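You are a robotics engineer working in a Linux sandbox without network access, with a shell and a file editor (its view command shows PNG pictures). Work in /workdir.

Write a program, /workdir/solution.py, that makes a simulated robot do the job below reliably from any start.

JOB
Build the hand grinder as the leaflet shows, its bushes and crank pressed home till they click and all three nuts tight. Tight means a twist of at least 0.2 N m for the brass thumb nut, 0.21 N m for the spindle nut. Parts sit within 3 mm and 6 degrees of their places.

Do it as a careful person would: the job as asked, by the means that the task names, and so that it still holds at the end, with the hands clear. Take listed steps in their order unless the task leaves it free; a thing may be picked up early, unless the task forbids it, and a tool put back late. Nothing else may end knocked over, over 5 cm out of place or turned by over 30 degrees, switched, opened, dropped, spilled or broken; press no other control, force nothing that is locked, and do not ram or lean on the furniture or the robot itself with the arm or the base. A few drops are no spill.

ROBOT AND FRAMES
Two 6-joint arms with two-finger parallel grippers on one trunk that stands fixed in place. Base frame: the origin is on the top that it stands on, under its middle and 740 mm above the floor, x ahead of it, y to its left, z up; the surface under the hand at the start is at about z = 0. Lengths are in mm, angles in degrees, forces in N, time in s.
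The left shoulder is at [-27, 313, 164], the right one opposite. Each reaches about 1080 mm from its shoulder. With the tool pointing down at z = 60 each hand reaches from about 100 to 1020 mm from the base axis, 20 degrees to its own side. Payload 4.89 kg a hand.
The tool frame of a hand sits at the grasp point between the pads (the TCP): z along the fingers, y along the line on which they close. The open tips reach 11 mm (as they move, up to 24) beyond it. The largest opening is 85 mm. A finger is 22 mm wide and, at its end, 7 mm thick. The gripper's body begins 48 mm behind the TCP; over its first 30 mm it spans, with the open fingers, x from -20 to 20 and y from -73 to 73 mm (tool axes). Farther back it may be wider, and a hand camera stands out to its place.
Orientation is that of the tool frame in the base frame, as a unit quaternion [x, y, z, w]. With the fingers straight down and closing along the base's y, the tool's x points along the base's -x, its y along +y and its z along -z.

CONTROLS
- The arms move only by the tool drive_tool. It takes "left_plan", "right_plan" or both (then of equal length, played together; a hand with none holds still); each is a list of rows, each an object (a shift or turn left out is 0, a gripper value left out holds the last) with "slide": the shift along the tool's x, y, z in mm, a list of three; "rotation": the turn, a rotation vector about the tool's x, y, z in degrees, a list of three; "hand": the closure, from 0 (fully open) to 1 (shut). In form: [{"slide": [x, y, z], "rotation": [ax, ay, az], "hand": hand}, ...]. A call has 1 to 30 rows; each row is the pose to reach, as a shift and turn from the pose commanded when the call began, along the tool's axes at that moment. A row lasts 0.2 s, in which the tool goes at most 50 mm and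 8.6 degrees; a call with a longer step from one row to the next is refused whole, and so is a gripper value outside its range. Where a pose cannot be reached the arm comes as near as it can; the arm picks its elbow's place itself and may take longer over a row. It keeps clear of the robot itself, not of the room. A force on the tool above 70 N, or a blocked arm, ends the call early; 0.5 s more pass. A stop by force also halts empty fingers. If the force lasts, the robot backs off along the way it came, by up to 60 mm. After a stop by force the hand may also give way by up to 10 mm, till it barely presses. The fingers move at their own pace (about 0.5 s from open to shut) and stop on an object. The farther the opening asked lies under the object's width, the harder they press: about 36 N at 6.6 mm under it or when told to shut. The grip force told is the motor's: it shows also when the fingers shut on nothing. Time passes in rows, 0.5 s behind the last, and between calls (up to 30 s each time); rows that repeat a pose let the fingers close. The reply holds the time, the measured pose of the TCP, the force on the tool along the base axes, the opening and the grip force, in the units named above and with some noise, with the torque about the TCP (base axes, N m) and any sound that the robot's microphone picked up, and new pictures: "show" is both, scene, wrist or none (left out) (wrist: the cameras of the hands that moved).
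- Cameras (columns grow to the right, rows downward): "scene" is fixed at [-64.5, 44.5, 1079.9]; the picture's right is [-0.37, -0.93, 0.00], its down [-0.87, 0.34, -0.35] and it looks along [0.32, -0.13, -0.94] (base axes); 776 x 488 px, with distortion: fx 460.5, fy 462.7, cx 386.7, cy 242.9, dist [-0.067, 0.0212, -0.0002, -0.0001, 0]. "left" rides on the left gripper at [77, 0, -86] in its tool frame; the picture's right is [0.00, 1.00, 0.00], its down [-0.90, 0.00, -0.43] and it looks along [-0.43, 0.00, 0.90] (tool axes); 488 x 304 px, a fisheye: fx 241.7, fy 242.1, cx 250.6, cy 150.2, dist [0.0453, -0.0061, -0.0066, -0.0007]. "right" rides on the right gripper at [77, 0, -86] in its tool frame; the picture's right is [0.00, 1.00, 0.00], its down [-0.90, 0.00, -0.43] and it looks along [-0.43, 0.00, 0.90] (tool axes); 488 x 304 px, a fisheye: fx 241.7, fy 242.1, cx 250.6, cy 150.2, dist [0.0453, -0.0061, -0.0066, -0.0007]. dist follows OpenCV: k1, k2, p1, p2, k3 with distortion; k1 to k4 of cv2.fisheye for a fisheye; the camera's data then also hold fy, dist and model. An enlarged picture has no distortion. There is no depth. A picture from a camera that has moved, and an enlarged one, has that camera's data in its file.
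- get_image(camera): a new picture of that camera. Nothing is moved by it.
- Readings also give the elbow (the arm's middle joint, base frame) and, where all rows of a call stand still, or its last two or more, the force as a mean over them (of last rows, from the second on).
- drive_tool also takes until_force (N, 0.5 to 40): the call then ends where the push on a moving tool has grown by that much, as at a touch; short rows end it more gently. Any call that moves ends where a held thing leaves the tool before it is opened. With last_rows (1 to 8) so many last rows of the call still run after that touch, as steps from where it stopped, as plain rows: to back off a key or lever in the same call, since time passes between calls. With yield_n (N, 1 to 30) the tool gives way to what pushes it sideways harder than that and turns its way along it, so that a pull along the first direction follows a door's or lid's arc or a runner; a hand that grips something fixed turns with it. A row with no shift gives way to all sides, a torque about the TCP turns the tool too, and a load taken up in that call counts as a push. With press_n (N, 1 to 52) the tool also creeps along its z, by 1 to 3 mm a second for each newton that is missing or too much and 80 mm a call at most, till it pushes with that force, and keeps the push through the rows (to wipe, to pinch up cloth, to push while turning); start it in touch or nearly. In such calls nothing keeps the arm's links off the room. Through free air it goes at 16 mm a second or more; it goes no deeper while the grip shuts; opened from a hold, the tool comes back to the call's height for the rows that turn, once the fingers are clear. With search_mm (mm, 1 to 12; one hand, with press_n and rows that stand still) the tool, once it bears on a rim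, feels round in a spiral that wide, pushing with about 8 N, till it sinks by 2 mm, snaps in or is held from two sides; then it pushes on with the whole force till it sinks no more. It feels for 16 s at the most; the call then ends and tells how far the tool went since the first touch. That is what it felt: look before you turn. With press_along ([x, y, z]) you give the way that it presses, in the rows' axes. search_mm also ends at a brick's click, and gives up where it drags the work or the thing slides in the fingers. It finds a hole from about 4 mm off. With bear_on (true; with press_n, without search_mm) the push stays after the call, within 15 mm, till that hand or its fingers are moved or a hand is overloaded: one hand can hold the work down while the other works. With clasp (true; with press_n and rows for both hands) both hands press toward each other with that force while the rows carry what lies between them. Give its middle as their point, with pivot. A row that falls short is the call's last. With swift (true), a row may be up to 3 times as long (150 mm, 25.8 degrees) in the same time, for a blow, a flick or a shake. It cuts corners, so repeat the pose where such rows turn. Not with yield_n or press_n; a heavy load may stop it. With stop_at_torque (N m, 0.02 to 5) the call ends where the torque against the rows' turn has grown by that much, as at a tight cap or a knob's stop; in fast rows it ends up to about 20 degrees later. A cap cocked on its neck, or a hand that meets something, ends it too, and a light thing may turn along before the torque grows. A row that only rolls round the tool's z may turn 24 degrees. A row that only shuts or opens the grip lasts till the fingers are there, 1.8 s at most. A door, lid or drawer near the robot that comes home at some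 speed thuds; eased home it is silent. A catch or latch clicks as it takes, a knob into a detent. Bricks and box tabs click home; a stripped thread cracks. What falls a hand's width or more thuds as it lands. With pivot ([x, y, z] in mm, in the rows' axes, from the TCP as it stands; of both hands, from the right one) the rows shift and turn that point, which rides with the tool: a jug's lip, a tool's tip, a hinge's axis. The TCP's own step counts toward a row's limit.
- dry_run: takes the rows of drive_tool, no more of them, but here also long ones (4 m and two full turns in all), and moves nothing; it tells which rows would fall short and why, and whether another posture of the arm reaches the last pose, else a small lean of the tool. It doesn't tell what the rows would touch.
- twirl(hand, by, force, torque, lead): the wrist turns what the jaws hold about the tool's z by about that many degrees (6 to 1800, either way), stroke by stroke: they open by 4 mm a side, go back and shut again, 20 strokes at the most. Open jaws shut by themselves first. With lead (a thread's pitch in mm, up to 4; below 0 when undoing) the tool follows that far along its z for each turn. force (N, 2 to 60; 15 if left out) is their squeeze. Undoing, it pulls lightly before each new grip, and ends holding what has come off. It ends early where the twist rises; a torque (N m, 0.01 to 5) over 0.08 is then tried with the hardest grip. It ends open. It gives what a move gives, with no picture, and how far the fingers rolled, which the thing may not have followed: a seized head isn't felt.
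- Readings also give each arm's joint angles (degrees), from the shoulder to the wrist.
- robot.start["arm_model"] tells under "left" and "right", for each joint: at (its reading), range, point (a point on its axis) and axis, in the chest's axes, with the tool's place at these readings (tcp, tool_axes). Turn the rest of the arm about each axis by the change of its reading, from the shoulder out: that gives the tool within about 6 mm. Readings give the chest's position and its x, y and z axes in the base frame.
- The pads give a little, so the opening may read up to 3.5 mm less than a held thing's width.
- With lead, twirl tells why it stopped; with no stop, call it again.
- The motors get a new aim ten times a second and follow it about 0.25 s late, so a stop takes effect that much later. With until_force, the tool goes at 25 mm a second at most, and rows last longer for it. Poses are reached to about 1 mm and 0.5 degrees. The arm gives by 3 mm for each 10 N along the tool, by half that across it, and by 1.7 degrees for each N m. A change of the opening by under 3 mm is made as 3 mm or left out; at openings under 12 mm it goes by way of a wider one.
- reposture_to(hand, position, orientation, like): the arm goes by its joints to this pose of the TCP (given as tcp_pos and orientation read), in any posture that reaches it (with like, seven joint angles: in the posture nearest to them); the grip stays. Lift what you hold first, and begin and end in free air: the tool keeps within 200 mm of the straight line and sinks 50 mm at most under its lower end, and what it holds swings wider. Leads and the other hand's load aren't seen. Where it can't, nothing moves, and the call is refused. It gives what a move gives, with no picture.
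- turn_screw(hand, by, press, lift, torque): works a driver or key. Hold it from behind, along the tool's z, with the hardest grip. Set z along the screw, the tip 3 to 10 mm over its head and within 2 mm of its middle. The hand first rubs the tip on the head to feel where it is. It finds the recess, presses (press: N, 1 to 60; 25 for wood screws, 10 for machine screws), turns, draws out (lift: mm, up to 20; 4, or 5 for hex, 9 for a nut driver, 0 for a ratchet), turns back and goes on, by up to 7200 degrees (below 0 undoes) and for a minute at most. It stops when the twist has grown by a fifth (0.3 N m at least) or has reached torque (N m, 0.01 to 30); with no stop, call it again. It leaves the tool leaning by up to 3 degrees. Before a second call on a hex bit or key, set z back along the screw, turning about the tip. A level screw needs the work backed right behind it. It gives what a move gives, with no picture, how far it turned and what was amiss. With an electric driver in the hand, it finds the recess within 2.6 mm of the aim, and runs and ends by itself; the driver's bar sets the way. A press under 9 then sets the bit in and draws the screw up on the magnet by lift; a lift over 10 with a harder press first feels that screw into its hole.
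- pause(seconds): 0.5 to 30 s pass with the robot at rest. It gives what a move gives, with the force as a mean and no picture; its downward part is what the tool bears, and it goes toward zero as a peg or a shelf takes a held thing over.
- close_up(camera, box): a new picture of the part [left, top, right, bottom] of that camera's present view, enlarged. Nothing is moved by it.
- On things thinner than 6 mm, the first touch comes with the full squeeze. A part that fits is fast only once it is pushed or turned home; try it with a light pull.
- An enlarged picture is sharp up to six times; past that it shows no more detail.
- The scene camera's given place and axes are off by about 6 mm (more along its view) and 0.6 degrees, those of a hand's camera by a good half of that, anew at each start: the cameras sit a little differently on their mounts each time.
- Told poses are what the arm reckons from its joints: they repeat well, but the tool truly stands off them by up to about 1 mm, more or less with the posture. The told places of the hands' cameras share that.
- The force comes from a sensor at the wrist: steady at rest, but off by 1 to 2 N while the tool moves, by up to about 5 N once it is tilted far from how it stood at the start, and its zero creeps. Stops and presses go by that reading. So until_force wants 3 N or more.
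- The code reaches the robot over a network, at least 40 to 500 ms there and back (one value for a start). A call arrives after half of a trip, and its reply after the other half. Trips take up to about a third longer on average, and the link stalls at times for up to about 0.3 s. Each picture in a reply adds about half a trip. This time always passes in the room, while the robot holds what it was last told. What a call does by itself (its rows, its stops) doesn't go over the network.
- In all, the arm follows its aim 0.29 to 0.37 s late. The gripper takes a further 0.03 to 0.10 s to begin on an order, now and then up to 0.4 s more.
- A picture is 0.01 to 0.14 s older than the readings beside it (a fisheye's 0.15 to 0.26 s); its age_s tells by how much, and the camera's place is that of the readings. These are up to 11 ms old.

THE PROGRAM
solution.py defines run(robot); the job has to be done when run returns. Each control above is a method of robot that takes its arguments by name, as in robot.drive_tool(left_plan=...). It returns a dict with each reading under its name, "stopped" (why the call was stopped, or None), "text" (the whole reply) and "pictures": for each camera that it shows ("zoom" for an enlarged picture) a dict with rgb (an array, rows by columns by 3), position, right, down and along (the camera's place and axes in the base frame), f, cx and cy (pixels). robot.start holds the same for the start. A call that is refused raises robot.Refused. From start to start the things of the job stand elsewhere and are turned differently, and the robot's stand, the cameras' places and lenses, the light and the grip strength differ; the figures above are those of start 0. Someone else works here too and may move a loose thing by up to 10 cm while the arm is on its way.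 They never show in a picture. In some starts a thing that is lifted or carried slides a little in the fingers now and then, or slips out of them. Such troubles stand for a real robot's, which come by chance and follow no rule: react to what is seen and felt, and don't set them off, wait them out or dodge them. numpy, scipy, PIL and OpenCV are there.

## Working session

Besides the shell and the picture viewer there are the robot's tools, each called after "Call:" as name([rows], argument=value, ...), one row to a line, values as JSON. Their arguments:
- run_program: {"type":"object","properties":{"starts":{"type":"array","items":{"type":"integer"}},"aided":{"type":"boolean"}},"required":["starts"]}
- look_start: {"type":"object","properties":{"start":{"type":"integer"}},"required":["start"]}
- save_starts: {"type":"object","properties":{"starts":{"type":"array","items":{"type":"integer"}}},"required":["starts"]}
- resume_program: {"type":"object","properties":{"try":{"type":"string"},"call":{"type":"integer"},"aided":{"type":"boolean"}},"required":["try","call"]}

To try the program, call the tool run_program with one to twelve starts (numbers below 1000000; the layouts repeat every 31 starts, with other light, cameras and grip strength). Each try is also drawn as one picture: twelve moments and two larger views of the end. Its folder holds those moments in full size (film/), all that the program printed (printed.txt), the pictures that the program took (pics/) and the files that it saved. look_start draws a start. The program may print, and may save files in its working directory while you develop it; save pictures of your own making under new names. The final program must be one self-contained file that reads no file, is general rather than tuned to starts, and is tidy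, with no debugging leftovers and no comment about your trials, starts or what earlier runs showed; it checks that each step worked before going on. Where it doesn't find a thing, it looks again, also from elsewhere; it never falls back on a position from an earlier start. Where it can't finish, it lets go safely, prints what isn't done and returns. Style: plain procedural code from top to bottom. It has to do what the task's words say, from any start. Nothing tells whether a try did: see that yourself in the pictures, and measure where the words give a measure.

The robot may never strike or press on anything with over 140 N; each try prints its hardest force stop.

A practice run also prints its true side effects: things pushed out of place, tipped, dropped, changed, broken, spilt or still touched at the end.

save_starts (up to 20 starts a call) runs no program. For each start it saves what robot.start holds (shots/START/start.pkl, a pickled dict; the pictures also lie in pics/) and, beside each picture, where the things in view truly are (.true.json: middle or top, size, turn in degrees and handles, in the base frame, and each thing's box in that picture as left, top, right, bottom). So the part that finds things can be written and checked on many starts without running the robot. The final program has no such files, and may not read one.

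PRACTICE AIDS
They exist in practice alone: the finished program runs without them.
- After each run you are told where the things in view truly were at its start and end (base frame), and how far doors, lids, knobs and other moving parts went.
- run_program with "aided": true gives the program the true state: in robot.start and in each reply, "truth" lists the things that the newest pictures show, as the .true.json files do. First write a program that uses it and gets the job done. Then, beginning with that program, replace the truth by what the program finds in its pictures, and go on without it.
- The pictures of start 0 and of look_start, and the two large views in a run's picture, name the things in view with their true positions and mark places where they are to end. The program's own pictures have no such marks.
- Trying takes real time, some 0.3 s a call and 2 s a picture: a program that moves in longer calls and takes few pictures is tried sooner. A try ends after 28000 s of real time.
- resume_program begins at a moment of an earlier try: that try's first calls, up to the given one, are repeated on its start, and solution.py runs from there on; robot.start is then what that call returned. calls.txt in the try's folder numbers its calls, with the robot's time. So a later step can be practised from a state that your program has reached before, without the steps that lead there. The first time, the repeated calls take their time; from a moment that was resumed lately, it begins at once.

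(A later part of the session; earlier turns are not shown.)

```bash
cd /workdir; cat src/70_steps.py src/90_run.py
```

```text
# ------------------------------------------------------------------ the steps of the leaflet
# A seat tells how deep a part goes in, how much of that is left to press or screw, how far the part
# is turned to and fro to ease it in, and the turns that it may have on the bed.

SEATS = {
    "bush": (14, 13, 0, ANY), "pinion": (17, 0, 6, ANY), "double gear": (17, 0, 8, ANY), "drive gear": (17, 0, 8, ANY),
    "pillar": (83, 0, 6, ANY), "bridge": (61, 0, 0.3, (0, 180)), "thumb nut": (17, 7.5, 0, ANY),
    "flange": (49, 0, 6, ANY), "stone": (41, 0, 6, ANY), "tool rest": (47, 0, 1, (0, 180)),
    "crank": (15, 13, 0, (180,)), "spindle nut": (17, 7.5, 0, ANY),
}
STEPS = [
    ("bush", (46, 0, 15)), ("bush", (0, 0, 15)), ("bush", (-46, 0, 15)), ("pinion", (46, 0, 20.2)),
    ("double gear", (0, 0, 20.2)), ("pillar", (92, 0, 14.4)), ("pillar", (-92, 0, 14.4)),
    ("drive gear", (-46, 0, 20.2)), ("bridge", (0, 0, 70.6)), ("thumb nut", (92, 0, 80.8)),
    ("thumb nut", (-92, 0, 80.8)), ("flange", (46, 0, 83)), ("stone", (46, 0, 91)), ("flange", (46, 0, 107.3)),
    ("spindle nut", (46, 0, 115.3)), ("tool rest", (46, -44, 14.6)), ("crank", (-46, 0, 98)),
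]
TO_DO = []
TIGHT = 0.4  # N m
LEAD, STROKE = 1.25, 30.0


def take(robot, part, plan):
    """Grips a part as planned, if it is still there; tells whether the hand holds it."""
    hand, width = plan["hand"], plan["width"]
    arm, part["pose"] = ARMS[hand], plan["pose"]
    make_way(robot, hand, [part["pose"][:3, 3], plan["seats"][0][:3, 3]])
    if not is_calibrated(hand):
        calibrate(robot, hand, part)
    set_gap(robot, hand, width + 12)
    if not travel(robot, hand, backed(part["pose"] @ plan["grip"], plan["back"])):
        return False
    middle, radius = bulk(part)
    give = (1.5, 1.5, 0.1, 0.01, 0.01, 0.01 if part["name"] in ROUND else 1.5)
    if measure([look(robot, hand, middle, radius + 10)], part, 3, give) < 0.45:
        part["pose"] = plan["pose"]
        return False
    goal = part["pose"] @ plan["grip"]
    go_straight(robot, hand, backed(goal, plan["back"] - 12))
    if not go_straight(robot, hand, goal, 5, until_force=8) or apart(arm["tool"], goal)[0] < 1.5:
        set_gap(robot, hand, 0, 4)
        if -5 < arm["gap"] - width < 2.5:
            arm["load"] = part, inverse(arm["tool"]) @ part["pose"]
            return True
    let_go(robot, hand, width + 12, plan["back"])
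    return False


def let_go(robot, hand, gap, back):
    arm = ARMS[hand]
    arm["load"] = None
    set_gap(robot, hand, gap)
    go_straight(robot, hand, backed(arm["aim"], back), 15)


def refit_load(robot, hand):
    """Sees how the part sits in the fingers, in which it may have slid; tells whether that is clear."""
    arm = ARMS[hand]
    part, axes = arm["load"][0], arm["tool"][:3, :3]
    middle, radius = bulk(part)
    view, shape, others, fits = look(robot, hand, middle, radius + 15), part["shape"], neighbours(part), []
    for reach, turn in ((0, 0), (24, 0), (24, -10), (24, 10), (24, -22), (24, 22), (24, -36), (24, 36)):
        pose = arm["tool"] @ frame((0, 0, 15), (0, turn, 0)) @ frame((0, 0, -15)) @ arm["load"][1]
        give = (3, 0.6, 3, 0.3, 8, 1) if reach else (1, 0.6, 0.4, 0.3, 1, 1)
        part["pose"] = slide_to_edges(view, shape, pose, axes.T[[0, 2]], reach, others) if reach else pose
        for _ in range(2):
            read_teeth([view], part, others)
            part["pose"] = fit([view], shape, part["pose"], np.array(give), axes, others)
        fits.append((support(view, shape, part["pose"], others) - 0.025 * bool(reach), part["pose"]))
        if len(fits) > 1 and max(agreed for agreed, _ in fits) > 0.75:
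            break
    agreed, part["pose"] = max(fits, key=lambda fitted: fitted[0])
    read_teeth([view], part, others)
    arm["load"] = part, inverse(arm["tool"]) @ part["pose"]
    return agreed > 0.35


def locate_bed(robot, hand, spot):
    """Measures the bed anew from where the hand is, and looks for it where it has gone; gives the view."""
    bed = named("bed")[0]
    view, before = look(robot, hand, spot, 110), bed["pose"]
    for reach in (0, 14):
        bed["pose"] = raised(before, -before[2, 3])
        if measure([view], bed, reach, (2, 2, 0.3, 0.01, 0.01, 1.5)) > 0.45:
            return view
    bed["pose"] = before
    return None


def seek_bed(robot):
    """Finds the bed again after it has been moved."""
    bed = named("bed")[0]
    views = watch(robot, bench_points(bed["pose"][:3, 3], 200, 40), 380, least=3)
    found = find_bed(views)
    if not found:
        raise Trouble("the bed isn't found")
    bed["pose"] = found["pose"]
    measure(views, bed, 6, (4, 4, 0.1, 0.01, 0.01, 4))


def bring(robot, hand, seats, back, rise):
    """Carries the load to above one of the seats; gives that seat's number, or None."""
    arm = ARMS[hand]
    tools = [seat @ inverse(arm["load"][1]) for seat in seats]
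    for _, k in islice(ranked(hand, tools, arm["gap"] + 8, standing(), back, rise), 5):
        if travel(robot, hand, raised(tools[k], rise)):
            return k
    return None


def sink(robot, hand, goal, force):
    """Lowers the load toward the goal till it bears on something; gives how much of the way is left."""
    arm = ARMS[hand]
    go_straight(robot, hand, raised(goal, min(arm["aim"][2, 3] - goal[2, 3], 12)), 4.5, until_force=force) \
        or go_straight(robot, hand, raised(goal, -2.5), 3, until_force=force)
    return arm["tool"][2, 3] - goal[2, 3]


def set_down(robot, hand, back, places):
    """Puts the load down on the first of these places that can be reached, and lets go of it."""
    arm = ARMS[hand]

    def feasible(place):
        return raised(place, max(4 - lowest(place @ inverse(arm["load"][1]), arm["gap"]), 0))

    k = bring(robot, hand, [feasible(place) for place in places], back, 30)
    if k is None:
        return False
    refit_load(robot, hand)
    goal = feasible(places[k]) @ inverse(arm["load"][1])
    go_straight(robot, hand, raised(goal, 12), 15)
    sink(robot, hand, goal, 4)
    let_go(robot, hand, arm["gap"] + 12, back)
    return True


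def insert(robot, hand, place, back):
    """Lowers the load into its place on the bed and eases it in; gives the seat, or None if it isn't in."""
    arm, bed = ARMS[hand], named("bed")[0]
    part = arm["load"][0]
    depth, rest, wiggle, turns = SEATS[part["name"]]
    depth = min(depth, 131 - place[2])
    seats = [frame(place, (0, 0, turn)) for turn in turns]
    for attempt in range(4):
        k = bring(robot, hand, [bed["pose"] @ seat for seat in seats], back, depth + 12)
        if k is None or not refit_load(robot, hand):
            return None
        if not locate_bed(robot, hand, apply(bed["pose"], place)):
            seek_bed(robot)
            continue
        goal = bed["pose"] @ seats[k] @ inverse(arm["load"][1])
        if arm_room(hand, goal) < 0 or hand_points(goal, arm["gap"])[:, 2].min() < 1:
            continue
        go_straight(robot, hand, raised(goal, max(depth + 4, arm["aim"][2, 3] - goal[2, 3] - 8)), 15)
        left = sink(robot, hand, goal, 4 if "nut" in part["name"] else 8)
        if attempt and left > depth - 1:
            drive(robot, hand, [{}] * 3, press_n=8, search_mm=4, press_along=(-arm["aim"][2, :3]).tolist())
            goal[:2, 3] = arm["aim"][:2, 3]
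            left = sink(robot, hand, goal, 4)
        for push in (4, 6, 8, 10):
            if left < rest + 1.2 or left > depth - 1:
                break
            axis = apply(bed["pose"], place)
            poses = [frame(axis, (0, 0, wiggle * share * push / 4)) @ frame(-axis) @ arm["aim"]
                     for share in (0.35, 0.7, 0.35, 0, -0.35, -0.7, -0.35, 0, 0, 0)]
            drive(robot, hand, rows_to(hand, poses), press_n=push, press_along=(-arm["aim"][2, :3]).tolist())
            left = arm["tool"][2, 3] - goal[2, 3]
        threadless = "nut" in part["name"] and left < 2
        if left < min(rest + 2, depth - 1) and not threadless:
            return seats[k]
        go_straight(robot, hand, raised(goal, depth + 12), 8)
        if threadless:
            arm["load"] = part, arm["load"][1] @ upside_down(part["name"])
            part["pose"] = arm["tool"] @ arm["load"][1]
            return None
    return None


def height_over(robot, hand, part, seat):
    """How far above its seat a part stands, as the hand's camera sees it; infinite if it isn't there."""
    bed, before = named("bed")[0], part["pose"]
    view = locate_bed(robot, hand, apply(bed["pose"] @ seat, top_of(part["name"]) / 2 * UP))
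    if view:
        place, fits = bed["pose"] @ seat, []
        for rise in (1, 8, 15):
            part["pose"] = slide_to_edges(view, part["shape"], raised(place, rise), [UP, 0 * UP], 4, neighbours(part))
            give = (0.3, 0.3, 2, 0.5, 0.5, 0.01 if part["name"] in ROUND else 3)
            fits.append((measure([view], part, 0, give), part["pose"]))
        agreed, part["pose"] = max(fits, key=lambda fitted: fitted[0])
        if agreed > 0.45:
            return part["pose"][2, 3] - place[2, 3]
    part["pose"] = before
    return np.inf


def sits(robot, hand, part, seat, limit):
    """Whether a part stands no higher than this above its seat; in doubt it is looked at from other sides."""
    for turn in (70, 140, None):
        if height_over(robot, hand, part, seat) < limit:
            return True
        spot = apply(named("bed")[0]["pose"] @ seat, top_of(part["name"]) / 2 * UP)
        yaw = heading(-ARMS[hand]["aim"][:2, 0])
        if turn is None or not go_to_one(robot, hand, [
                viewpoint(spot, far, yaw + side * more, slant, 14)
                for slant, far, more, side in product((40, 25), (200, 260), (turn, 105), (1, -1))]):
            return False


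def stand_over(robot, tools, gap, things, back):
    """Brings a hand, opened so far, to behind the best of these poses; gives the hand and the pose."""
    spots = [tools[0][:3, 3]]
    options = [(cost + effort(hand, tools[k]) / 2, hand, tools[k]) for hand in SIDE if is_calibrated(hand)
               for cost, k in islice(ranked(hand, tools, gap, things, back, back, parking(OTHER[hand], spots)[0]), 8)]
    for _, hand, tool in sorted(options, key=lambda option: option[0])[:8]:
        make_way(robot, hand, spots)
        set_gap(robot, hand, gap)
        if travel(robot, hand, backed(tool, back)):
            return hand, tool
    raise Trouble("no hand gets to its place")


def press_home(robot, part, seat):
    """Presses a bush or the crank into its seat with the shut fingers; tells whether it clicked home."""
    for force in (35, 45):
        place = named("bed")[0]["pose"] @ seat
        tools = [pointing_down(place[:3, 3] + (22 + tip_reach(0)) * UP, yaw) for yaw in ANY]
        hand, tool = stand_over(robot, tools, 0, standing(part), max(part["pose"][2, 3] - place[2, 3], 0) + 8)
        reply = drive(robot, hand, [{}] * 12, press_n=force)
        high = ARMS[hand]["tool"][2, 3] - tool[2, 3]
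        go_straight(robot, hand, raised(tool, 40))
        if abs(high) < (2.5 if "heard" in reply["text"] else 0.9 if force > 40 else 0):
            return True
    return False


def twirl_down(robot, hand, lowest_tool):
    """Turns the nut between the fingers till it is tight or sinks no more; tells whether it is tight."""
    arm = ARMS[hand]
    for _ in range(5):
        before = arm["tool"][2, 3]
        turn = float(np.clip((before - lowest_tool) * 360 / LEAD, 180, 1800))
        told = take_readings(robot.twirl(hand=hand, by=turn, force=15, torque=TIGHT, lead=LEAD))["text"]
        arm["aim"] = arm["tool"]
        if "stopped" in told or before - arm["tool"][2, 3] < 0.3 or arm["tool"][2, 3] < lowest_tool:
            break
    slipped_at = re.search(r"at about ([\d.]+) N m", told)
    return "rose to the torque" in told or bool(slipped_at) and float(slipped_at[1]) > 0.7 * TIGHT


def between_arms(hand, tool, other):
    """The least distance between the links of an arm and the links and the hand of the other."""
    mine, others = links(hand, posture(hand, tool)), links(OTHER[hand], posture(OTHER[hand], other))
    others = np.vstack([others, np.c_[hand_points(other, 60)[::12], np.zeros(len(hand_skin(60)[::12]))]])
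    return (cdist(mine[:, :3], others[:, :3]) - mine[:, 3:] - others[:, 3]).min()


def stone_holds(nut, gap, step):
    """Ways for a hand to turn the nut while the other grips the stone from the side: hand and both poses."""
    stone, things, options = named("bed")[0]["pose"] @ frame(dict(STEPS)["stone"]), standing(), []
    strokes = [frame(turn=(0, 0, turn)) for turn in np.linspace(0, STROKE, 4)]
    for hand in filter(is_calibrated, SIDE):
        holder, away, holds = OTHER[hand], parking(OTHER[hand], [stone[:3, 3]])[0], []
        tools = [tool for tool in (nut @ frame(turn=(0, 0, yaw)) for yaw in ANY)
                 if min(arm_room(hand, pose, away) for pose in (tool, tool @ strokes[-1], backed(tool, 130))) > 0]
        for yaw, pitch in product(range(0, 360, step), (-76, -69, -62, -55, 76, 90)) if tools else ():
            side = stone @ frame(turn=(0, 0, yaw)) @ grip_pose(6, 56, pitch, 7.5)
            free = min(arm_room(holder, backed(side, far), backed(nut, 200)) for far in (0, 70))
            room = min(room_at(hand_points(backed(side, far), 68), 0, things) for far in (0, 20, 40, 70)) if free > 0 else 0
            holds += [(150 / (room + 1) + 150 / (free + 8), side)] if room > 1.5 else []
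        for cost, side in sorted(holds, key=lambda option: option[0])[:20]:
            pairs = []
            for tool in tools:
                free = min(between_arms(hand, tool, side), between_arms(holder, side, tool), AMPLE + 10) - 10
                if free > 0 and min(arm_room(holder, backed(side, 70), backed(tool, 130)),
                                    arm_room(hand, backed(tool, 130), backed(side, 70))) > 0:
                    swept = [new_thing("hand", tool @ stroke, hand_shape(gap) + WRIST_SHAPE) for stroke in strokes]
                    room = room_at(hand_points(side, 62), 0, swept)
                    pairs += [(cost + 150 / room + 150 / (free + 8), hand, tool, side)] if room > 3 else []
            options += sorted(pairs, key=lambda option: option[0])[:1]
    return [option[1:] for option in sorted(options, key=lambda option: option[0])]


def hold_stone(robot, hand, tool, side):
    """Brings a hand to above the nut and lets the other grip the stone; tells whether it holds it."""
    holder = OTHER[hand]
    make_way(robot, hand, [tool[:3, 3]])
    set_gap(robot, holder, 68)
    if not (travel(robot, hand, backed(tool, 130)) and travel(robot, holder, backed(side, 70))
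            and reachable(robot, holder, line(ARMS[holder]["aim"], side, 10))):
        return False
    go_straight(robot, holder, backed(side, 50))
    if not go_straight(robot, holder, side, 5, until_force=8):
        set_gap(robot, holder, 0, 4)
        if abs(ARMS[holder]["gap"] - 55) < 4 and reachable(robot, hand, line(ARMS[hand]["aim"], tool, 10)):
            return True
    let_go(robot, holder, 68, 70)
    return False


def wrench(robot, hand, tool, gap, lowest_tool):
    """Turns the nut in short strokes till it is tight; tells whether it is."""
    rows = [{"rotation": [0, 0, float(turn)]} for turn in np.arange(2.5, STROKE + 1, 2.5)]
    for stroke in range(8 + int(max(tool[2, 3] - lowest_tool, 0) * 360 / STROKE / LEAD)):
        if go_straight(robot, hand, backed(tool, -min(stroke * STROKE * LEAD / 360, tool[2, 3] - lowest_tool)), 5, until_force=8):
            return False
        set_gap(robot, hand, 0, 4)
        drive(robot, hand, rows + rows[-1:], stop_at_torque=TIGHT)
        twist = abs(ARMS[hand]["torque"][2])
        set_gap(robot, hand, gap, 3)
        if twist > 0.8 * TIGHT:
            return True
    return False


def tighten_held(robot, part, seat, grip, gap):
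    """Tightens the nut on the spindle, which turns along unless its stone is held; tells whether it is tight."""
    place = named("bed")[0]["pose"] @ seat
    nut = raised(place, max(part["pose"][2, 3] - place[2, 3], 0)) @ grip
    for hand, tool, side in (option for step in (10, 3) for option in stone_holds(nut, gap, step)[:5]):
        set_gap(robot, hand, gap)
        if hold_stone(robot, hand, tool, side):
            go_straight(robot, hand, backed(tool, 24), 15)
            tight = wrench(robot, hand, tool, gap, (place @ grip)[2, 3])
            go_straight(robot, hand, backed(tool, 130), 15)
            let_go(robot, OTHER[hand], 68, 70)
            make_way(robot, hand, [place[:3, 3]])
            if tight:
                return hand
    raise Trouble("the spindle nut can't be tightened")


def tighten(robot, part, seat):
    """Screws a nut down; tells whether it is tight in its place."""
    width, bed = HOLDS[part["name"]][0]["width"], named("bed")[0]
    grip, on_spindle = grip_pose(8, width, 0), part["name"] == "spindle nut"
    for _ in range(4):
        place = raised(bed["pose"] @ seat, max(part["pose"][2, 3] - seat[2, 3], 0))
        tools = [place @ frame(turn=(0, 0, yaw)) @ grip for yaw in ANY]
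        hand, tool = stand_over(robot, tools, width + 8, standing(part), 24)
        if height_over(robot, hand, part, seat) < np.inf:
            tool = frame(part["pose"][:3, 3] - place[:3, 3]) @ tool
        go_straight(robot, hand, tool, 5, until_force=8)
        tight = twirl_down(robot, hand, (seat @ grip)[2, 3] - (0.5 if on_spindle else 2))
        let_go(robot, hand, max(width + 8, ARMS[hand]["gap"]), 40)
        if on_spindle and sits(robot, hand, part, seat, 12):
            hand, tight = tighten_held(robot, part, seat, grip, width + 8), True
        if sits(robot, hand, part, seat, 2.5 if tight else 12) == tight:
            return tight
    return False


def build_in(part, seat):
    """Makes a part one with the bed."""
    bed = named("bed")[0]
    for prism in part["shape"]:
        ends = np.sort(apply(seat, [(*prism["at"], prism["low"]), (*prism["at"], prism["high"])])[:, 2])
        bed["shape"].append({**prism, "at": apply(seat, (*prism["at"], 0))[:2], "low": ends[0], "high": ends[1],
                             "phase": prism["phase"] + heading(seat[:2, 0])})
    bed.pop("ball", None)
    forget(part)


def recover(robot, hand, seats, rest, gap):
    """Looks for the part that has slipped out of a hand; gives its seat if it has fallen into that."""
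    arm, bed = ARMS[hand], named("bed")[0]
    part, arm["load"] = arm["load"][0], None
    seat = min(seats, key=lambda seat: sum(apart(bed["pose"] @ seat, part["pose"])))
    set_gap(robot, hand, gap)
    go_straight(robot, hand, backed(arm["aim"], 50), 15)
    if size((bed["pose"] @ seat - part["pose"])[:2, 3]) < 12 and sits(robot, hand, part, seat, rest + 2.8):
        return seat
    forget(part)
    go_straight(robot, hand, raised(arm["aim"], max(140 - lowest(arm["aim"], 0), 0)))
    set_gap(robot, hand, 85)
    for radius in (130, 320, 900):
        if any(found["name"] == part["name"] for found in restock(robot, bulk(part)[0], radius)):
            break
    return None


def put_in(robot, part, place, spoilt):
    """Takes a part to its place, or else to a better spot on the bench; gives the seat that it is in, if any."""
    name, bed = part["name"], named("bed")[0]
    depth, rest, _, turns = SEATS[name]
    seats = [frame(place, (0, 0, turn)) for turn in turns]
    direct = plan_move(part, [bed["pose"] @ seat for seat in seats], min(depth, 131 - place[2]) + 12, spoilt)
    plan = direct or plan_relay(part, spoilt)
    if plan is None:
        raise Trouble(f"no grip is found on the {name}")
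    hand, back = plan["hand"], plan["back"]
    spoilt.append((hand, plan["pose"] @ plan["grip"]))
    try:
        if not take(robot, part, plan):
            return None
        go_straight(robot, hand, raised(ARMS[hand]["aim"], 24), 8)
        seat = insert(robot, hand, place, back) if direct else None
        if seat is not None:
            let_go(robot, hand, plan["width"] + 7, back + 10)
            return seat if sits(robot, hand, part, seat, rest + 2.8) else None
        places = free_places(part, resting(name, 180 * (part["pose"][2, 2] < -0.5), 0)) if direct else plan["seats"]
        if not set_down(robot, hand, back, places) and not set_down(robot, hand, back, [plan["pose"]]):
            raise Trouble(f"the {name} can't be put down")
        return None
    except Slipped:
        spoilt.pop()
        return recover(robot, hand, seats, rest, plan["width"] + 7)


def mount(robot, name, place):
    """Does one step: fetches a part, puts it in its place, makes it fast and checks it."""
    spoilt = []
    for _ in range(12):
        part = fetch(robot, name)
        seat = put_in(robot, part, place, spoilt)
        if seat is not None and (not SEATS[name][1] or (tighten if "nut" in name else press_home)(robot, part, seat)):
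            build_in(part, seat)
            return
    raise Trouble(f"the {name} doesn't go into its place")


def clear_hands(robot):
    """Puts down what a hand still holds and parks both arms."""
    for hand, arm in ARMS.items():
        try:
            if arm["load"]:
                part = arm["load"][0]
                if not set_down(robot, hand, 40, free_places(part, resting(part["name"], 0, 0))):
                    sink(robot, hand, raised(arm["aim"], -lowest(arm["aim"], arm["gap"], arm["load"])), 4)
                    let_go(robot, hand, arm["gap"] + 12, 40)
        except Slipped:
            arm["load"] = None
    for hand in SIDE:
        make_way(robot, hand, [bed["pose"][:3, 3] for bed in named("bed")] or [np.array([300.0, 0, 0])])


def run(robot):
    wake(robot)
    TO_DO[:] = STEPS
    try:
        survey(robot)
        while TO_DO:
            mount(robot, *TO_DO[0])
            TO_DO.pop(0)
    except (Trouble, robot.Refused) as trouble:
        print(f"Stopped: {trouble}. Not done: {', '.join(name for name, _ in TO_DO)}.")
    clear_hands(robot)
```

```bash
cd /workdir; cat dev/drv.py dev/lg.py dev/lib.py dev/fd.py; sed -n 1,30p dev/sand.py
```

```text
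"""Development driver: runs the program with logging."""
import sys; sys.path.insert(0,'/workdir/dev')
import lib, time, pickle, traceback, numpy as np, cv2
from aid import NAMES, true_pose
G=lib.__dict__
LOG=open('log.txt','w'); DEPTH=[0]; R=[None]; T0=time.time()
FAILS=[]
def log(*a):
    note=f" !{len(FAILS)} travels failed, first {FAILS[0]}" if FAILS else ''; FAILS.clear()
    print(f"[{R[0].n} {R[0].t:.0f}s]"+' '*DEPTH[0],*a,note,file=LOG,flush=True)
def P(pose): return f"({pose[0,3]:.1f},{pose[1,3]:.1f},{pose[2,3]:.1f} t{lib.tilt_of(pose):.1f} y{lib.heading(pose[:2,0]):.0f})"
def short(x):
    if isinstance(x,dict):
        if 'grip' in x: return f"plan[{x['hand']} c{x['cost']:.0f} w{x['width']} b{x['back']} pitch{180-lib.tilt_of(x['grip']):.0f} tool{P(x['pose']@x['grip'])}]"
        if 'rgb' in x: return 'view'
        if 'name' in x: return f"{x['name']}{P(x['pose'])}"+(f"s{x['sure']:.2f}" if 'sure' in x else '')
    if isinstance(x,np.ndarray): return P(x) if x.shape==(4,4) else str(np.round(x).astype(int).tolist()) if x.size<7 else f"{len(x)}pts"
    if isinstance(x,(list,tuple)):
        if len(x) and isinstance(x[0],dict) and 'rgb' in x[0]: return f"{len(x)}views"
        if len(x)>3 and not isinstance(x[0],dict): return f"[{len(x)}]"
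        return '['+' '.join(short(e) for e in x)+']'
    if isinstance(x,(float,np.floating)): return f"{x:.2f}"
    if isinstance(x,Robot) or callable(x): return ''
    return str(x)
def truth_note(thing):
    ts=[t for t in R[0].truth.values() if NAMES.get(t['name'])==thing['name']]
    if not ts: return ''
    pts=lib.apply(thing['pose'],lib.part_skin(thing['name'])); c=(pts.min(0)+pts.max(0))/2
    t=min(ts,key=lambda t:np.linalg.norm(c-t['centre']))
    return f"true{t['centre']} tilt{t['tilt']} yaw{t['yaw']} z{t['foot_top_z']}"
class Robot:
    def __init__(s,r): s.r=r; s.Refused=r.Refused; s.start=r.start; s.n=0; s.t=0; s.truth={}; s.pics=0; s.take(r.start)
    def take(s,r):
        for t in r.get('truth') or (): s.truth[(t['name'],tuple(t['centre']))]=t
    def fresh(s,hand):
        if s.start.get('truth'): s.truth={}; s.get_image(camera=hand)
    def __getattr__(s,k):
        f=getattr(s.r,k)
        def g(**kw):
            try: r=f(**kw)
            except s.Refused as e: log('REFUSED',k,str(e)[:200]); raise
            s.n+=1; s.t=r.get('t') or s.t; s.take(r); s.pics+=k=='close_up'
            opts={a:b for a,b in kw.items() if not a.endswith('_plan') and a!='press_along'}
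            extra=[l[:170] for l in r['text'].split('\n') if l and not l.startswith(('left','right','chest','t:','truth','stops so far'))]
            if k=='dry_run' and 'fall short' in r['text']: log('DRY',r['text'][28:150].replace('\n',' '))
            if k=='twirl' and s.start.get('truth'):
                s.fresh(kw['hand']); log('truth',[(t['name'],t['centre'],t['yaw']) for t in s.truth.values() if any(w in t['name'] for w in('crank','spindle','bed','stone'))])
            if k in('drive_tool','twirl') and (extra or 'press_n' in opts or 'stop_at_torque' in opts):
                h=kw.get('hand') or ('left' if 'left_plan' in kw else 'right')
                log(f"{k} {h} {opts} p={r.get(h+'_tcp_pos')} F={r.get(h+'_wrist_force')} T={r.get(h+'_ft_torque')} gap={r.get(h+'_finger_gap')} {extra}")
            return r
        return g
def slim(v): return {k:x for k,x in v.items() if k not in('smooth','label','left','redness')}
def dump(name,**kw):
    pickle.dump({'arms':{h:{k:v for k,v in a.items() if k!='lens'} for h,a in lib.ARMS.items()},'things':lib.THINGS,'todo':lib.TO_DO,'n':R[0].n,'truth':list(R[0].truth.values()),**kw},open(f'{name}.pkl','wb'))
def wrap(name,before=False,after=None,quiet=None,pre=None):
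    f=G[name]
    def g(*a,**k):
        head=name+'('+' '.join(filter(None,[short(x) for x in a]))+')'
        if before: log(head)
        if pre: pre(*a)
        t=time.process_time(); DEPTH[0]+=1
        try: r=f(*a,**k)
        except BaseException as e: DEPTH[0]-=1; log(name,'RAISED',type(e).__name__,e) if before else 0; raise
        DEPTH[0]-=1
        if not (quiet and quiet(r)): log(name if before else head,'->',short(r),after(r,*a) if after else '',f"cpu{time.process_time()-t:.0f}" if time.process_time()-t>3 else '')
        return r
    G[name]=g
def after_measure(r,views,thing,*a):
    if r<0.5: dump(f'm{R[0].n}',views=[slim(v) for v in views],thing=thing)
    return P(thing['pose'])
def after_inspect(r,robot,part):
    return ''
def after_height(r,robot,hand,part,seat):
    robot.fresh(hand); return truth_note(part)
def after_refit(r,robot,hand):
    a=lib.ARMS[hand]; robot.fresh(hand); dump(f'r{R[0].n}',views=[slim(LAST[0])],hand=hand,old=OLD[0])
    return f"moved {np.round(a['load'][1][:3,3]-OLD[0][:3,3],1)} turned {np.round(lib.turn_of(a['load'][1]@lib.inverse(OLD[0])),1)} gap {a['gap']} {P(a['load'][0]['pose'])} {truth_note(a['load'][0])}"
LAST=[None]
OLD=[None]
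def pre_refit(robot,hand): OLD[0]=lib.ARMS[hand]['load'][1]
def pre_recover(robot,hand,*_):
    a=lib.ARMS[hand]; log('DROP',short(a['load'][0]),'low',round(lib.lowest(a['tool'],0,a['load'])),'from bed',round(lib.size((a['tool']-lib.named('bed')[0]['pose'])[:2,3]))); print('DROP',short(a['load'][0]))
def after_recover(r,robot,hand,*_):
    robot.fresh(hand); return [(t['name'],t['centre'],t['tilt']) for t in robot.truth.values() if t['tilt']>3]
def pre_stock(views,middle,radius): dump(f's{R[0].n}',views=[slim(v) for v in views],middle=middle,radius=radius)
def after_survey(r,robot):
    return ' '.join(short(t) for t in lib.THINGS if t['name'] not in lib.SEATS)
def after_wrench(robot,h):
    robot.fresh(h); return [(t['name'],t['centre'],t['yaw']) for t in robot.truth.values() if any(w in t['name'] for w in('spindle','bed','stone'))]
def install():
    wrap('survey',True,after_survey); wrap('mount',True,pre=lambda *a:dump(f'c{R[0].n}')); wrap('watch',quiet=lambda r:len(r)==2); wrap('take_stock',pre=pre_stock); wrap('find_bed')
    wrap('calibrate',after=lambda r,robot,hand,t:f"{np.round((lib.inverse(lib.CAMERA_MOUNT)@lib.ARMS[hand]['mount'])[:3,3],1)} {np.round(lib.turn_of(lib.inverse(lib.CAMERA_MOUNT)@lib.ARMS[hand]['mount']),2)} {P(t['pose'])}")
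    wrap('confirm',after=lambda r,v,p:short(p)+' '+truth_note(p),pre=lambda v,p:dump(f'i{R[0].n}',views=[slim(x) for x in v],thing=p)); wrap('inspect',True); wrap('measure',after=after_measure); wrap('plan_move'); wrap('plan_relay'); wrap('take',after=lambda r,robot,p,plan:f"gap {lib.ARMS[plan['hand']]['gap']}")
    wrap('refit_load',after=after_refit,pre=pre_refit); wrap('seek_bed',True); wrap('bring',quiet=lambda r:r is not None); wrap('sink'); wrap('set_down',True); wrap('insert',True); wrap('height_over',after=after_height); wrap('sits',quiet=lambda r:r)
    wrap('press_home',True); wrap('tighten',True); wrap('hold_stone',after=lambda r,robot,h,*_:P(lib.ARMS[lib.OTHER[h]]['tool'])+str(lib.ARMS[lib.OTHER[h]]['force'])); wrap('wrench',after=lambda r,robot,h,*_:after_wrench(robot,h)); wrap('twirl_down'); wrap('recover',True,after=after_recover,pre=pre_recover); wrap('restock',True)
    tr=G['travel']
    def travel(robot,hand,goal):
        r=tr(robot,hand,goal)
        if not r: FAILS.append(hand[0]+P(goal))
        return r
    G['travel']=travel
    lk=G['look']
    def look(*a):
        LAST[0]=lk(*a); return LAST[0]
    G['look']=look
def run(robot,main=None):
    cv2.setNumThreads(1)
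    R[0]=Robot(robot); install()
    try: (main or lib.run)(R[0])
    except Exception: log(traceback.format_exc()); print(traceback.format_exc()[-900:])
    dump('end'); print(f"todo {len(lib.TO_DO)} robot {R[0].t:.0f}s real {time.time()-T0:.0f}s cpu {time.process_time():.0f}s pics {R[0].pics}")
"""One line per step, and the unusual lines of a log."""
import sys,re
for r in sys.argv[1:]:
    print('==',r); cur=''
    for l in open(f'/workdir/runs/{r}/log.txt'):
        l=l.rstrip(); m=re.match(r'\[(\d+) (\d+)s\]\s*(.*)',l)
        if not m: print(l[:160]); continue
        n,t,b=m.groups(); f=re.search(r'!(\d+) travels',b); ex=f'!{f[1]} ' if f else ''
        if b.startswith('mount('):
            if cur: print(cur)
            cur=f"#{n} {t}s {b[6:b.index('[')]}: "
        elif b.startswith('measure'): cur+=re.search(r'-> 0?(\S+)',b)[1]+' '
        elif b.startswith('confirm'):
            x=re.search(r'-> (\w+) ([a-z ]+)\((\S+) t(\S+) y\S+\)s(\S+)',b); cur+=f"C{x[1][0]}{x[5][1:]}"+(f"/t{x[4]}" if float(x[4])>1 else '')+' '
            if x[1]=='False': cur+=f"<{x[2]} {x[3]} #{n}> "
        elif b.startswith(('plan_move','plan_relay')):
            x=re.search(r'-> plan\[(\w)\w+ (c\d+) w(\S+) b\d+ pitch(\d+)',b); cur+=(f"{x[1].upper()}{x[2]}"+(f"p{x[4]}" if x[4]!='0' else '') if x else 'NOPLAN')+('(relay) ' if 'relay' in b[:12] else ' ')
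        elif b.startswith('take('): cur+='' if '-> True' in b else f'TAKEFAIL#{n} '
        elif b.startswith('refit_load'):
            x=re.search(r'-> (\w+) moved \[(.*?)\] turned \[(.*?)\]',b); mv=max(abs(float(v)) for v in x[2].split()); tn=max(abs(float(v)) for v in x[3].split())
            cur+=f"{'rf' if x[1]=='True' else 'REFITFAIL'}{mv:.0f}/{tn:.0f} "
        elif b.startswith('sink'): cur+='s'+re.search(r'-> (\S+)',b)[1][:-1]+' '
        elif b.startswith('height_over'): cur+='h'+re.search(r'-> (\S+)',b)[1]+' '
        elif b.startswith('drive_tool'):
            if 'heard' in b: cur+=re.search(r"heard: ([^']*)",b)[1]+' '
            elif 'stop_at_torque' in b: cur+='W'+re.search(r'T=\[.*?, .*?, (.*?)\]',b)[1]+' '
            elif 'press_n' in b: cur+='w '
            elif 'stopped' in b and 'until_force' not in b: cur+=f"STOP#{n}({b[b.rindex('['):][:90]}) "
        elif b.startswith('twirl_down'): pass
        elif b.startswith('twirl'): cur+='T'+('!' if 'torque asked' in b else '')+(' CRACK' if 'crack' in b else '')+' '
        elif b.startswith(('DROP','REFUSED','recover ->','seek_bed(','set_down(','restock(','bring(','survey ->')) or 'RAISED' in b or b.startswith(('insert -> None','press_home -> False','tighten -> False','hold_stone(','wrench(','sits(')):
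            cur+=f"[#{n} {'survey' if b.startswith('survey') else b[:10]+b[b.index('->'):][:8] if b.startswith(('hold_stone','wrench')) else b[:110]}] "
        elif b.startswith('calibrate') and 'False' in b: cur+='CALFAIL '
        elif b.startswith('DRY'): cur+='dry '
        cur+=ex
    print(cur)
import glob,sys,pickle,time,os
_src=''.join(open(f).read() for f in sorted(glob.glob('/workdir/src/*.py')))
open('/workdir/tmp/main.py','w').write(_src)
exec(compile(_src,'/workdir/tmp/main.py','exec'))
np.set_printoptions(suppress=True,linewidth=200,precision=3)
def mkview(p,pose,tool=None,gap=85):
    rgb=p['rgb']
    log=cv2.GaussianBlur(rgb.astype(np.float32),(0,0),0.8)
    return {'rgb':rgb,'smooth':log,'pose':pose,'f':p['f'],'centre':np.array([p['cx'],p['cy']]),'faint':0.035,'blockers':[(hand_shape(gap),tool)] if tool is not None else [],'tool':tool}
def T_of(t,R):
    T=np.eye(4);T[:3,:3]=R;T[:3,3]=t;return T
def draw(view,items,scale=2,crop=None,gamma=0.7):
    im=cv2.resize((255*(view['rgb'][:,:,::-1]/255.)**gamma).astype(np.uint8),None,fx=scale,fy=scale,interpolation=cv2.INTER_CUBIC)
    allp=[]
    for shape,pose,others in items:
        pts,tan=edges(view,shape,pose,others)
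        if not len(pts): continue
        px,n=pixels_and_normals(view,apply(pose,pts),tan@pose[:3,:3].T)
        off,tr=nearest_edges(view,px,n,1.2); allp.append(px)
        for q,t in zip(px,tr):
            c=((q+.5)*scale-.5)
            cv2.circle(im,(int(c[0]*16),int(c[1]*16)),12,(0,255,255) if t>.4 else (255,0,255),-1,cv2.LINE_AA,4)
    if crop and allp:
        a=np.vstack(allp); c=((a.min(0)+a.max(0))/2*scale).astype(int); w=int((a.max(0)-a.min(0)).max()*scale/2)+20
        im=cv2.copyMakeBorder(im,w,w,w,w,0)[c[1]:c[1]+2*w,c[0]:c[0]+2*w]; im=cv2.resize(im,(crop,crop),interpolation=cv2.INTER_AREA)
    return im
def tile(ims,cols,name='/workdir/tmp/a.png'):
    H=max(i.shape[0] for i in ims);W=max(i.shape[1] for i in ims)
    ims=[cv2.copyMakeBorder(i,0,H-i.shape[0],0,W-i.shape[1],0) for i in ims]
    while len(ims)%cols: ims.append(ims[0]*0)
    cv2.imwrite(name,np.vstack([np.hstack(ims[i:i+cols]) for i in range(0,len(ims),cols)]))
import sys; sys.path.insert(0,'/workdir/dev')
from aid import *
PAL=np.array([(0,0,0),(150,190,215),(40,80,140),(150,150,150),(0,170,0),(0,120,255),(0,255,255),(220,150,255),(0,0,255),(255,100,0),(70,50,50),(255,255,255)],np.uint8)
def load(s,run='023'):
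    d=pickle.load(open(f'/workdir/runs/{run}_start{s}/survey.pkl','rb'))
    for v in d['views']:
        v['smooth']=cv2.GaussianBlur(v['rgb'].astype(np.float32),(0,0),.8); v['slack']=4
        v['balls']=np.vstack([links(h,posture(h,v['arms'][h])) if h==v['hand'] else arm_balls(h,v['arms'][h]) for h in SIDE]+[[(-5,0,20,50),(-30,0,80,50)]])
    return d
def tilt(P): return round(float(np.degrees(np.arccos(np.clip(P[2,2],-1,1)))))
def judge(found,truth):
    T=[t for t in truth if t['name'] in NAMES]; used=set(); out=[]
    for f in found:
        c=bulk(f)[0]
        k=min(range(len(T)),key=lambda k:size(c[:2]-T[k]['centre'][:2])); e=size(c[:2]-T[k]['centre'][:2])
        if e<25 and NAMES[T[k]['name']]==f['name']:
            used|={j for j in range(len(T)) if T[j]['name']==T[k]['name'] and size(np.array(T[j]['centre'])-T[k]['centre'])<10}
            bad=abs(tilt(f['pose'])-T[k]['tilt'])>10
            out.append(f"{f['name'][:6]} {f['sure']:.2f}/{e:.0f}"+(f" TILT {tilt(f['pose'])} vs {T[k]['tilt']}" if bad else ''))
        else: out.append(f"[EXTRA {f['name']} {np.round(c).astype(int).tolist()} t{tilt(f['pose'])} {f['sure']:.2f}]")
    print('; '.join(out)); print('   missing',[(T[k]['name'],T[k]['centre']) for k in range(len(T)) if k not in used])
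def overlay(v,things,label=False):
    im=PAL[v['label']].copy() if label else v['rgb'][:,:,::-1].copy()
    for t in things:
        for c,p in patches(v,t['shape'],t['pose']): cv2.polylines(im,[np.rint(p*8).astype(np.int32)],True,(255,0,255) if label else (255,255,0),1,cv2.LINE_AA,3)
    return im
def nearest_view(V,c): return min(V,key=lambda v:size(project(v,[c])[0]-(244,150)))
import json
def pic_view(path,mount=CAMERA_MOUNT,gap=85):
    j=json.load(open(path+'.json')); rgb=cv2.imread(path+'.png')[:,:,::-1].copy()
    C=T_of(j['position'],np.c_[j['right'],j['down'],j['along']]); tool=C@inverse(CAMERA_MOUNT)
    v=mkview({'rgb':rgb,**j},tool@mount,tool,gap); v['slack']=1; v['balls']=np.zeros((0,4)); return v
def undump(path):
    d=pickle.load(open(path,'rb')); ARMS.clear(); ARMS.update(d['arms']); THINGS[:]=d['things']; TO_DO[:]=d['todo']
    for v in d.get('views',()):
        v['smooth']=cv2.GaussianBlur(v['rgb'].astype(np.float32),(0,0),.8); read_colours(v); v['left']=v['label'].copy()
    return d
import sys; sys.path.insert(0,'/workdir/dev')
import drv, lib, pickle
from lib import *
from drv import log, P
def setup(robot,path):
    d=pickle.load(open(path,'rb')); ARMS.clear(); ARMS.update(d['arms']); THINGS[:]=d['things']; TO_DO[:]=d['todo']
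    st=pickle.load(open('/workdir/shots/12/start.pkl','rb'))
    for h in SIDE: ARMS[h].update(lens=st['pictures'][h],load=None)
    if robot:
        take_readings(robot.pause(seconds=0.5))
        for a in ARMS.values(): a['aim']=a['tool']
def tell(robot,*names):
    robot.truth={}
    for c in('scene','left','right'): robot.get_image(camera=c)
    print([(t['name'],t['centre'],t['yaw'],t['tilt']) for t in robot.truth.values() if any(w in t['name'] for w in names)])
def state(h):
    a=ARMS[h]; return f"{h} {P(a['tool'])} gap {a['gap']} F{a['force']} T{a['torque']}"
SWEEP=[rod(33,6,46,'grey'),rod(60,46,60,'grey'),rod(78,60,145,'grey'),rod(104,112,170,'grey'),rod(45,170,285,'grey')]
def plan(cands,nut_tools,things):
    out=[]
    for h in SIDE:
        o=OTHER[h]
        ns=sorted(nut_tools,key=lambda t:abs(posture(o,t)[5]))[0]
        far=tool_of(o,np.array([SIDE[o]*80,420,610,0,0,0]))
        for tag,tool,gap in cands:
            room=min(room_at(hand_points(backed(tool,b),gap),0,things) for b in(0,15,30,60))
            if room<0.5: continue
            own=arm_room(h,tool,far)
            if own<0: continue
            a,b=links(h,posture(h,tool)),links(o,posture(o,ns))
```

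```bash
cd /workdir; grep -n "hold_stone\|DRY" runs/038_start2/log.txt | cut -c1-330 | tail -12; ls runs/038_start2/*.pkl | tr '\n' ' ' | cut -c1-1500; echo; cat tmp/t2.py | head -50; cat dev/aid.py
```

```text
435:[718 1583s]   hold_stone(right (322.7,-609.6,147.1 t180.0 y3) (327.1,-595.1,114.5 t111.0 y73)) -> False (265.8,810.5,367.9 t179.8 y-100)[0.1 0.4 0.7]   !1 travels failed, first l(346.2,-532.6,139.6 t111.0 y73)
436:[723 1594s]   hold_stone(right (322.7,-609.6,147.1 t180.0 y-102) (327.2,-594.9,116.1 t118.0 y73)) -> False (265.8,810.5,367.9 t179.8 y-100)[0.1 0.2 0.5]   !1 travels failed, first l(345.2,-535.8,149.0 t118.0 y73)
437:[727 1604s]   hold_stone(right (322.7,-609.6,147.1 t180.0 y-162) (326.6,-595.0,114.5 t111.0 y75)) -> False (265.8,810.5,367.9 t179.8 y-100)[-0.1  0.3  0.7]   !1 travels failed, first l(343.5,-531.8,139.6 t111.0 y75)
438:[731 1611s]   hold_stone(right (322.7,-609.6,147.1 t180.0 y78) (326.7,-594.8,116.1 t118.0 y75)) -> False (265.8,810.5,367.9 t179.8 y-100)[0.1 0.3 0.4]   !1 travels failed, first l(342.6,-535.1,149.0 t118.0 y75)
439:[735 1616s]   hold_stone(right (322.7,-609.6,147.1 t180.0 y123) (327.4,-595.0,116.1 t118.0 y72)) -> False (265.8,810.5,367.9 t179.8 y-100)[0.  0.1 0.5]   !1 travels failed, first l(346.5,-536.2,149.0 t118.0 y72)
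440:[739 1624s]   hold_stone(right (322.7,-609.6,147.1 t180.0 y-87) (325.9,-594.6,116.1 t118.0 y78)) -> False (265.8,810.5,367.9 t179.8 y-100)[0.  0.2 0.8]   !1 travels failed, first l(338.7,-534.1,149.0 t118.0 y78)
runs/038_start2/c130.pkl runs/038_start2/c163.pkl runs/038_start2/c190.pkl runs/038_start2/c221.pkl runs/038_start2/c254.pkl runs/038_start2/c357.pkl runs/038_start2/c465.pkl runs/038_start2/c491.pkl runs/038_start2/c547.pkl runs/038_start2/c589.pkl runs/038_start2/c616.pkl runs/038_start2/c643.pkl runs/038_start2/c66.pkl runs/038_start2/c669.pkl runs/038_start2/c97.pkl runs/038_start2/end.pkl runs/038_start2/i105.pkl runs/038_start2/i137.pkl runs/038_start2/i170.pkl runs/038_start2/i199.pkl runs/038_start2/i228.pkl runs/038_start2/i234.pkl runs/038_start2/i337.pkl runs/038_start2/i363.pkl runs/038_start2/i445.pkl runs/038_start2/i471.pkl runs/038_start2/i497.pkl runs/038_start2/i553.pkl runs/038_start2/i596.pkl runs/038_start2/i623.pkl runs/038_start2/i649.pkl runs/038_start2/i676.pkl runs/038_start2/i72.pkl runs/038_start2/m105.pkl runs/038_start2/m124.pkl runs/038_start2/m137.pkl runs/038_start2/m157.pkl runs/038_start2/m170.pkl runs/038_start2/m189.pkl runs/038_start2/m199.pkl runs/038_start2/m220.pkl runs/038_start2/m228.pkl runs/038_start2/m337.pkl runs/038_start2/m363.pkl runs/038_start2/m490.pkl runs/038_start2/m534.pkl runs/038_start2/m539.pkl runs/038_start2/m546.pkl runs/038_start2/m588.pkl runs/038_start2/m615.pkl runs/038_start2/m642.pkl runs/038_start2/m649.pkl runs/038_start2/m668.pkl runs/038_start2/m713.pkl runs/038_start2/r117.pkl runs/038_start2/r150.pkl runs/038_start2/r182.pkl runs/038_start2/r211.pkl runs/038_start2/r246.pkl runs/038_start2/r349.pkl runs

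import sys; sys.path.insert(0,'dev'); sys.path.insert(0,'tmp')
from t3 import *
import lib
for s in map(int,sys.argv[1:]):
    t=[t for t in truth(s) if t['name']=='grinder bed'][0]
    out=[]
    for extra in ((0,180) if s!=2 else (0,45,90,180,-90,-45)):
        bed['pose']=true_pose(t)@frame(turn=(0,0,extra)); dy=bed['pose'][1,3]-by0
        THINGS[:]=[bed]+[{**k,'pose':frame((0,dy,0))@k['pose'],'shape':RACK if k['name']=='rack' else k['shape']} for k in keep]
        for k in THINGS[1:]: k.pop('ball',None)
        for h in SIDE: ARMS[h]['aim']=tool_of(h,np.array([SIDE[h]*45,360,610,0,0,0]))
        t0=time.time()
        o=stone_holds(bed['pose']@frame((46,0,115.3))@grip_pose(8,30.6,0),38.6); dt=time.time()-t0
        rs=''
        for h,tool,side in o[:5]:
            ARMS[h]['aim']=backed(tool,130); hh=OTHER[h]; ARMS[hh]['aim']=parking(hh,[tool[:3,3]])[0]
            rs+=f" {h[0]}{(180-tilt_of(side))*np.sign(side[2,0]):.0f}"+('+' if route(hh,ARMS[hh]['aim'],backed(side,70),68) else '-')
        out.append(f"{len(o)}:{rs} {dt:.0f}s")
    print(s,t['centre'][:2],out,flush=True)
"""Development helpers: truth-based things, checkpoints, tracing."""
import sys; sys.path.insert(0,'/workdir/dev')
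import lib
from lib import *
NAMES={'grinder bed':'bed','bronze bush':'bush','pinion spindle':'pinion','double gear':'double gear','drive gear':'drive gear','spacer pillar':'pillar','bridge bar':'bridge','steel flange':'flange','small grindstone':'stone','tool rest':'tool rest','brass thumb nut':'thumb nut','spindle nut':'spindle nut','hand crank':'crank'}
def true_pose(t):
    n=NAMES[t['name']]; c=np.array(t['centre'],float); z=t['foot_top_z'][0]
    off={'bed':(0,9,0),'crank':(-19,0,0)}.get(n,(0,0,0))
    return frame((c[0],c[1],z),(0,0,t['yaw']))@frame(off)
def from_truth(truth):
    for t in truth:
        if t['name'] in NAMES: THINGS.append(new_thing(NAMES[t['name']],true_pose(t)))

class Trace:
    def __init__(s,robot,verbose=True): s.r=robot; s.Refused=robot.Refused; s.start=robot.start; s.n=0; s.verbose=verbose; s.truth=robot.start.get('truth'); s.last=None
    def __getattr__(s,k):
        f=getattr(s.r,k)
        def g(**kw):
            r=f(**kw); s.n+=1; s.last=r
            if r.get('truth'): s.truth=r['truth']
            opts={a:b for a,b in kw.items() if not a.endswith('_plan')}
            extra=[l for l in r['text'].split('\n') if l and not l.startswith(('left','right','chest','t:','truth'))]
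            if s.verbose and k not in('dry_run','close_up') and (opts or extra or s.verbose>1):
                h=kw.get('hand') or ('left' if 'left_plan' in kw else 'right')
                print(f"  #{s.n} {k} {opts} t={r.get('t')} p={r.get(h+'_tcp_pos')} F={r.get(h+'_wrist_force')} T={r.get(h+'_ft_torque')} gap={r.get(h+'_finger_gap')} g={r.get(h+'_grip_force')} {[e[:150] for e in extra]}")
            return r
        return g
def save(robot,name):
    print(f'== checkpoint {name} after call {robot.n}')
    pickle.dump(({h:{k:v for k,v in a.items() if k!='cal'} for h,a in ARMS.items()},THINGS,robot.n),open(f'{name}.pkl','wb'))
def restore(robot,path):
    arms,things,*n=pickle.load(open(path,'rb')); robot.n=(n or [47])[0]; ARMS.clear(); ARMS.update(arms); THINGS[:]=things; take_readings(robot.start)
    for a in ARMS.values(): a.setdefault('aim',a['tool'])
def show(pose): return f"{np.round(pose[:3,3],2)} tilt {np.degrees(np.arccos(np.clip(pose[2,2],-1,1))):.2f} yaw {heading(pose[:2,0]):.2f}"
```

```bash
cd /workdir; grep -n "leant" runs/038_start{5,7,13}/log.txt | cut -c1-420 | awk -F'[][]' '{print}' | head -12; python dev/lg.py 038_start13 | cut -c1-600
```

```text
runs/038_start5/log.txt:6:[43 84s]   drive_tool left {} p=[-138.3, 700.3, 152.0] F=[3.0, -0.5, 0.5] T=[0.17, 0.19, -0.28] gap=85.2 ['the left upper arm leant on something, up to 10 N'] 
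runs/038_start5/log.txt:312:[499 1304s]   drive_tool left {} p=[611.7, 475.7, 316.7] F=[-0.2, -2.1, 0.9] T=[0.3, -0.05, -0.02] gap=45.6 ['the left upper arm leant on something, up to 31 N', 'stopped in row 22 (left hand): the arm was blocked; the commanded pose is now the measured one'] 
runs/038_start5/log.txt:315:[501 1310s]    drive_tool right {} p=[236.4, -269.1, 132.0] F=[2.6, 0.0, 1.6] T=[0.0, 0.25, 0.03] gap=39.6 ['the left upper arm leant on something, up to 24 N'] 
runs/038_start5/log.txt:316:[502 1312s]    drive_tool right {} p=[206.2, -250.0, 72.4] F=[2.3, -0.1, 2.1] T=[0.01, 0.18, 0.03] gap=39.2 ['the left upper arm leant on something, up to 14 N'] 
runs/038_start5/log.txt:317:[503 1314s]    drive_tool right {} p=[205.2, -252.0, 72.2] F=[2.6, -0.3, 2.3] T=[0.05, 0.2, 0.0] gap=39.6 ['the left upper arm leant on something, up to 11 N'] 
runs/038_start5/log.txt:318:[506 1319s]    drive_tool right {} p=[191.5, -143.2, 52.4] F=[3.2, 0.6, 0.5] T=[-0.04, 0.29, -0.23] gap=39.2 ['the left upper arm leant on something, up to 21 N'] 
runs/038_start5/log.txt:319:[507 1321s]    drive_tool right {} p=[192.9, -143.4, 52.3] F=[2.8, 0.8, 0.3] T=[-0.07, 0.28, -0.16] gap=39.6 ['the left upper arm leant on something, up to 9 N'] 
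runs/038_start5/log.txt:324:[510 1330s]   drive_tool right {} p=[271.1, -763.4, 288.8] F=[2.2, -0.7, 1.9] T=[0.05, 0.27, 0.07] gap=39.6 ['the left upper arm leant on something, up to 11 N'] 
runs/038_start5/log.txt:325:[511 1334s]   drive_tool right {} p=[3.3, -858.3, 368.0] F=[1.9, -0.3, 1.2] T=[0.05, 0.25, 0.03] gap=39.6 ['the left upper arm leant on something, up to 12 N'] 
runs/038_start5/log.txt:326:[512 1335s]   drive_tool right {} p=[3.3, -858.3, 368.1] F=[1.9, -0.2, 1.3] T=[0.03, 0.24, 0.03] gap=39.6 ['the left upper arm leant on something, up to 4 N'] 
runs/038_start5/log.txt:327:[515 1339s]   drive_tool left {} p=[612.2, 472.3, 317.3] F=[0.3, -1.4, 0.6] T=[0.19, 0.03, -0.02] gap=45.6 ['the left upper arm leant on something, up to 65 N', 'hardest press of base, trunk or arm so far: 44 N', 'stopped in row 2 (left hand): the arm was blocked (upper arm on something outside); the commanded pose is now the measured one'] 
runs/038_start5/log.txt:330:[517 1345s]    drive_tool right {} p=[220.0, -261.8, 118.2] F=[2.5, -0.2, 1.8] T=[0.03, 0.22, 0.01] gap=39.6 ['the left upper arm leant on something, up to 28 N', 'hardest press of base, trunk or arm so far: 44 N'] 
== 038_start13
!1 STOP#28(['the right upper arm leant on something, up to 96 N', 'hardest press of base, trunk or ar) !1 STOP#33(['the right upper arm leant on something, up to 66 N', 'hardest press of base, trunk or ar) !1 !1 CALFAIL [#65 survey] 
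#65 93s bush : .81 CT.93 NOPLAN Lc41 Lc41(relay) .83 [#80 set_down(left 32 [48])] rf0/1 s-0.2 .71 .26 .71 CT.95 NOPLAN Lc60 Lc60(relay) .83 [#103 set_down(left 32 [48])] rf0/1 s-0.1 .65 .24 .67 CT.94 NOPLAN Lc81 Lc81(relay) .83 [#126 set_down(left 32 [48])] rf0/1 s-0.4 .63 .26 .63 CT.96 NOPLAN Lc102 Lc102(relay) .83 [#150 set_down(left 32 [48])] rf0/1 s-0.2 .60 .29 .59 CT.96 NOPLAN Lc122 Lc122(relay) .83 [#173 set_down(left 32 [48])] rf1/1 s-0.6 .58 .29 .56 CT.95 NOPLAN Lc142 Lc142(relay) .83 [#197 set_down(left 32 [48])] rf0/1 s-0.3 .55 .27 .55 CT.95 NOPLAN Lc163 Lc163(relay) .81 [#220 set_do
```

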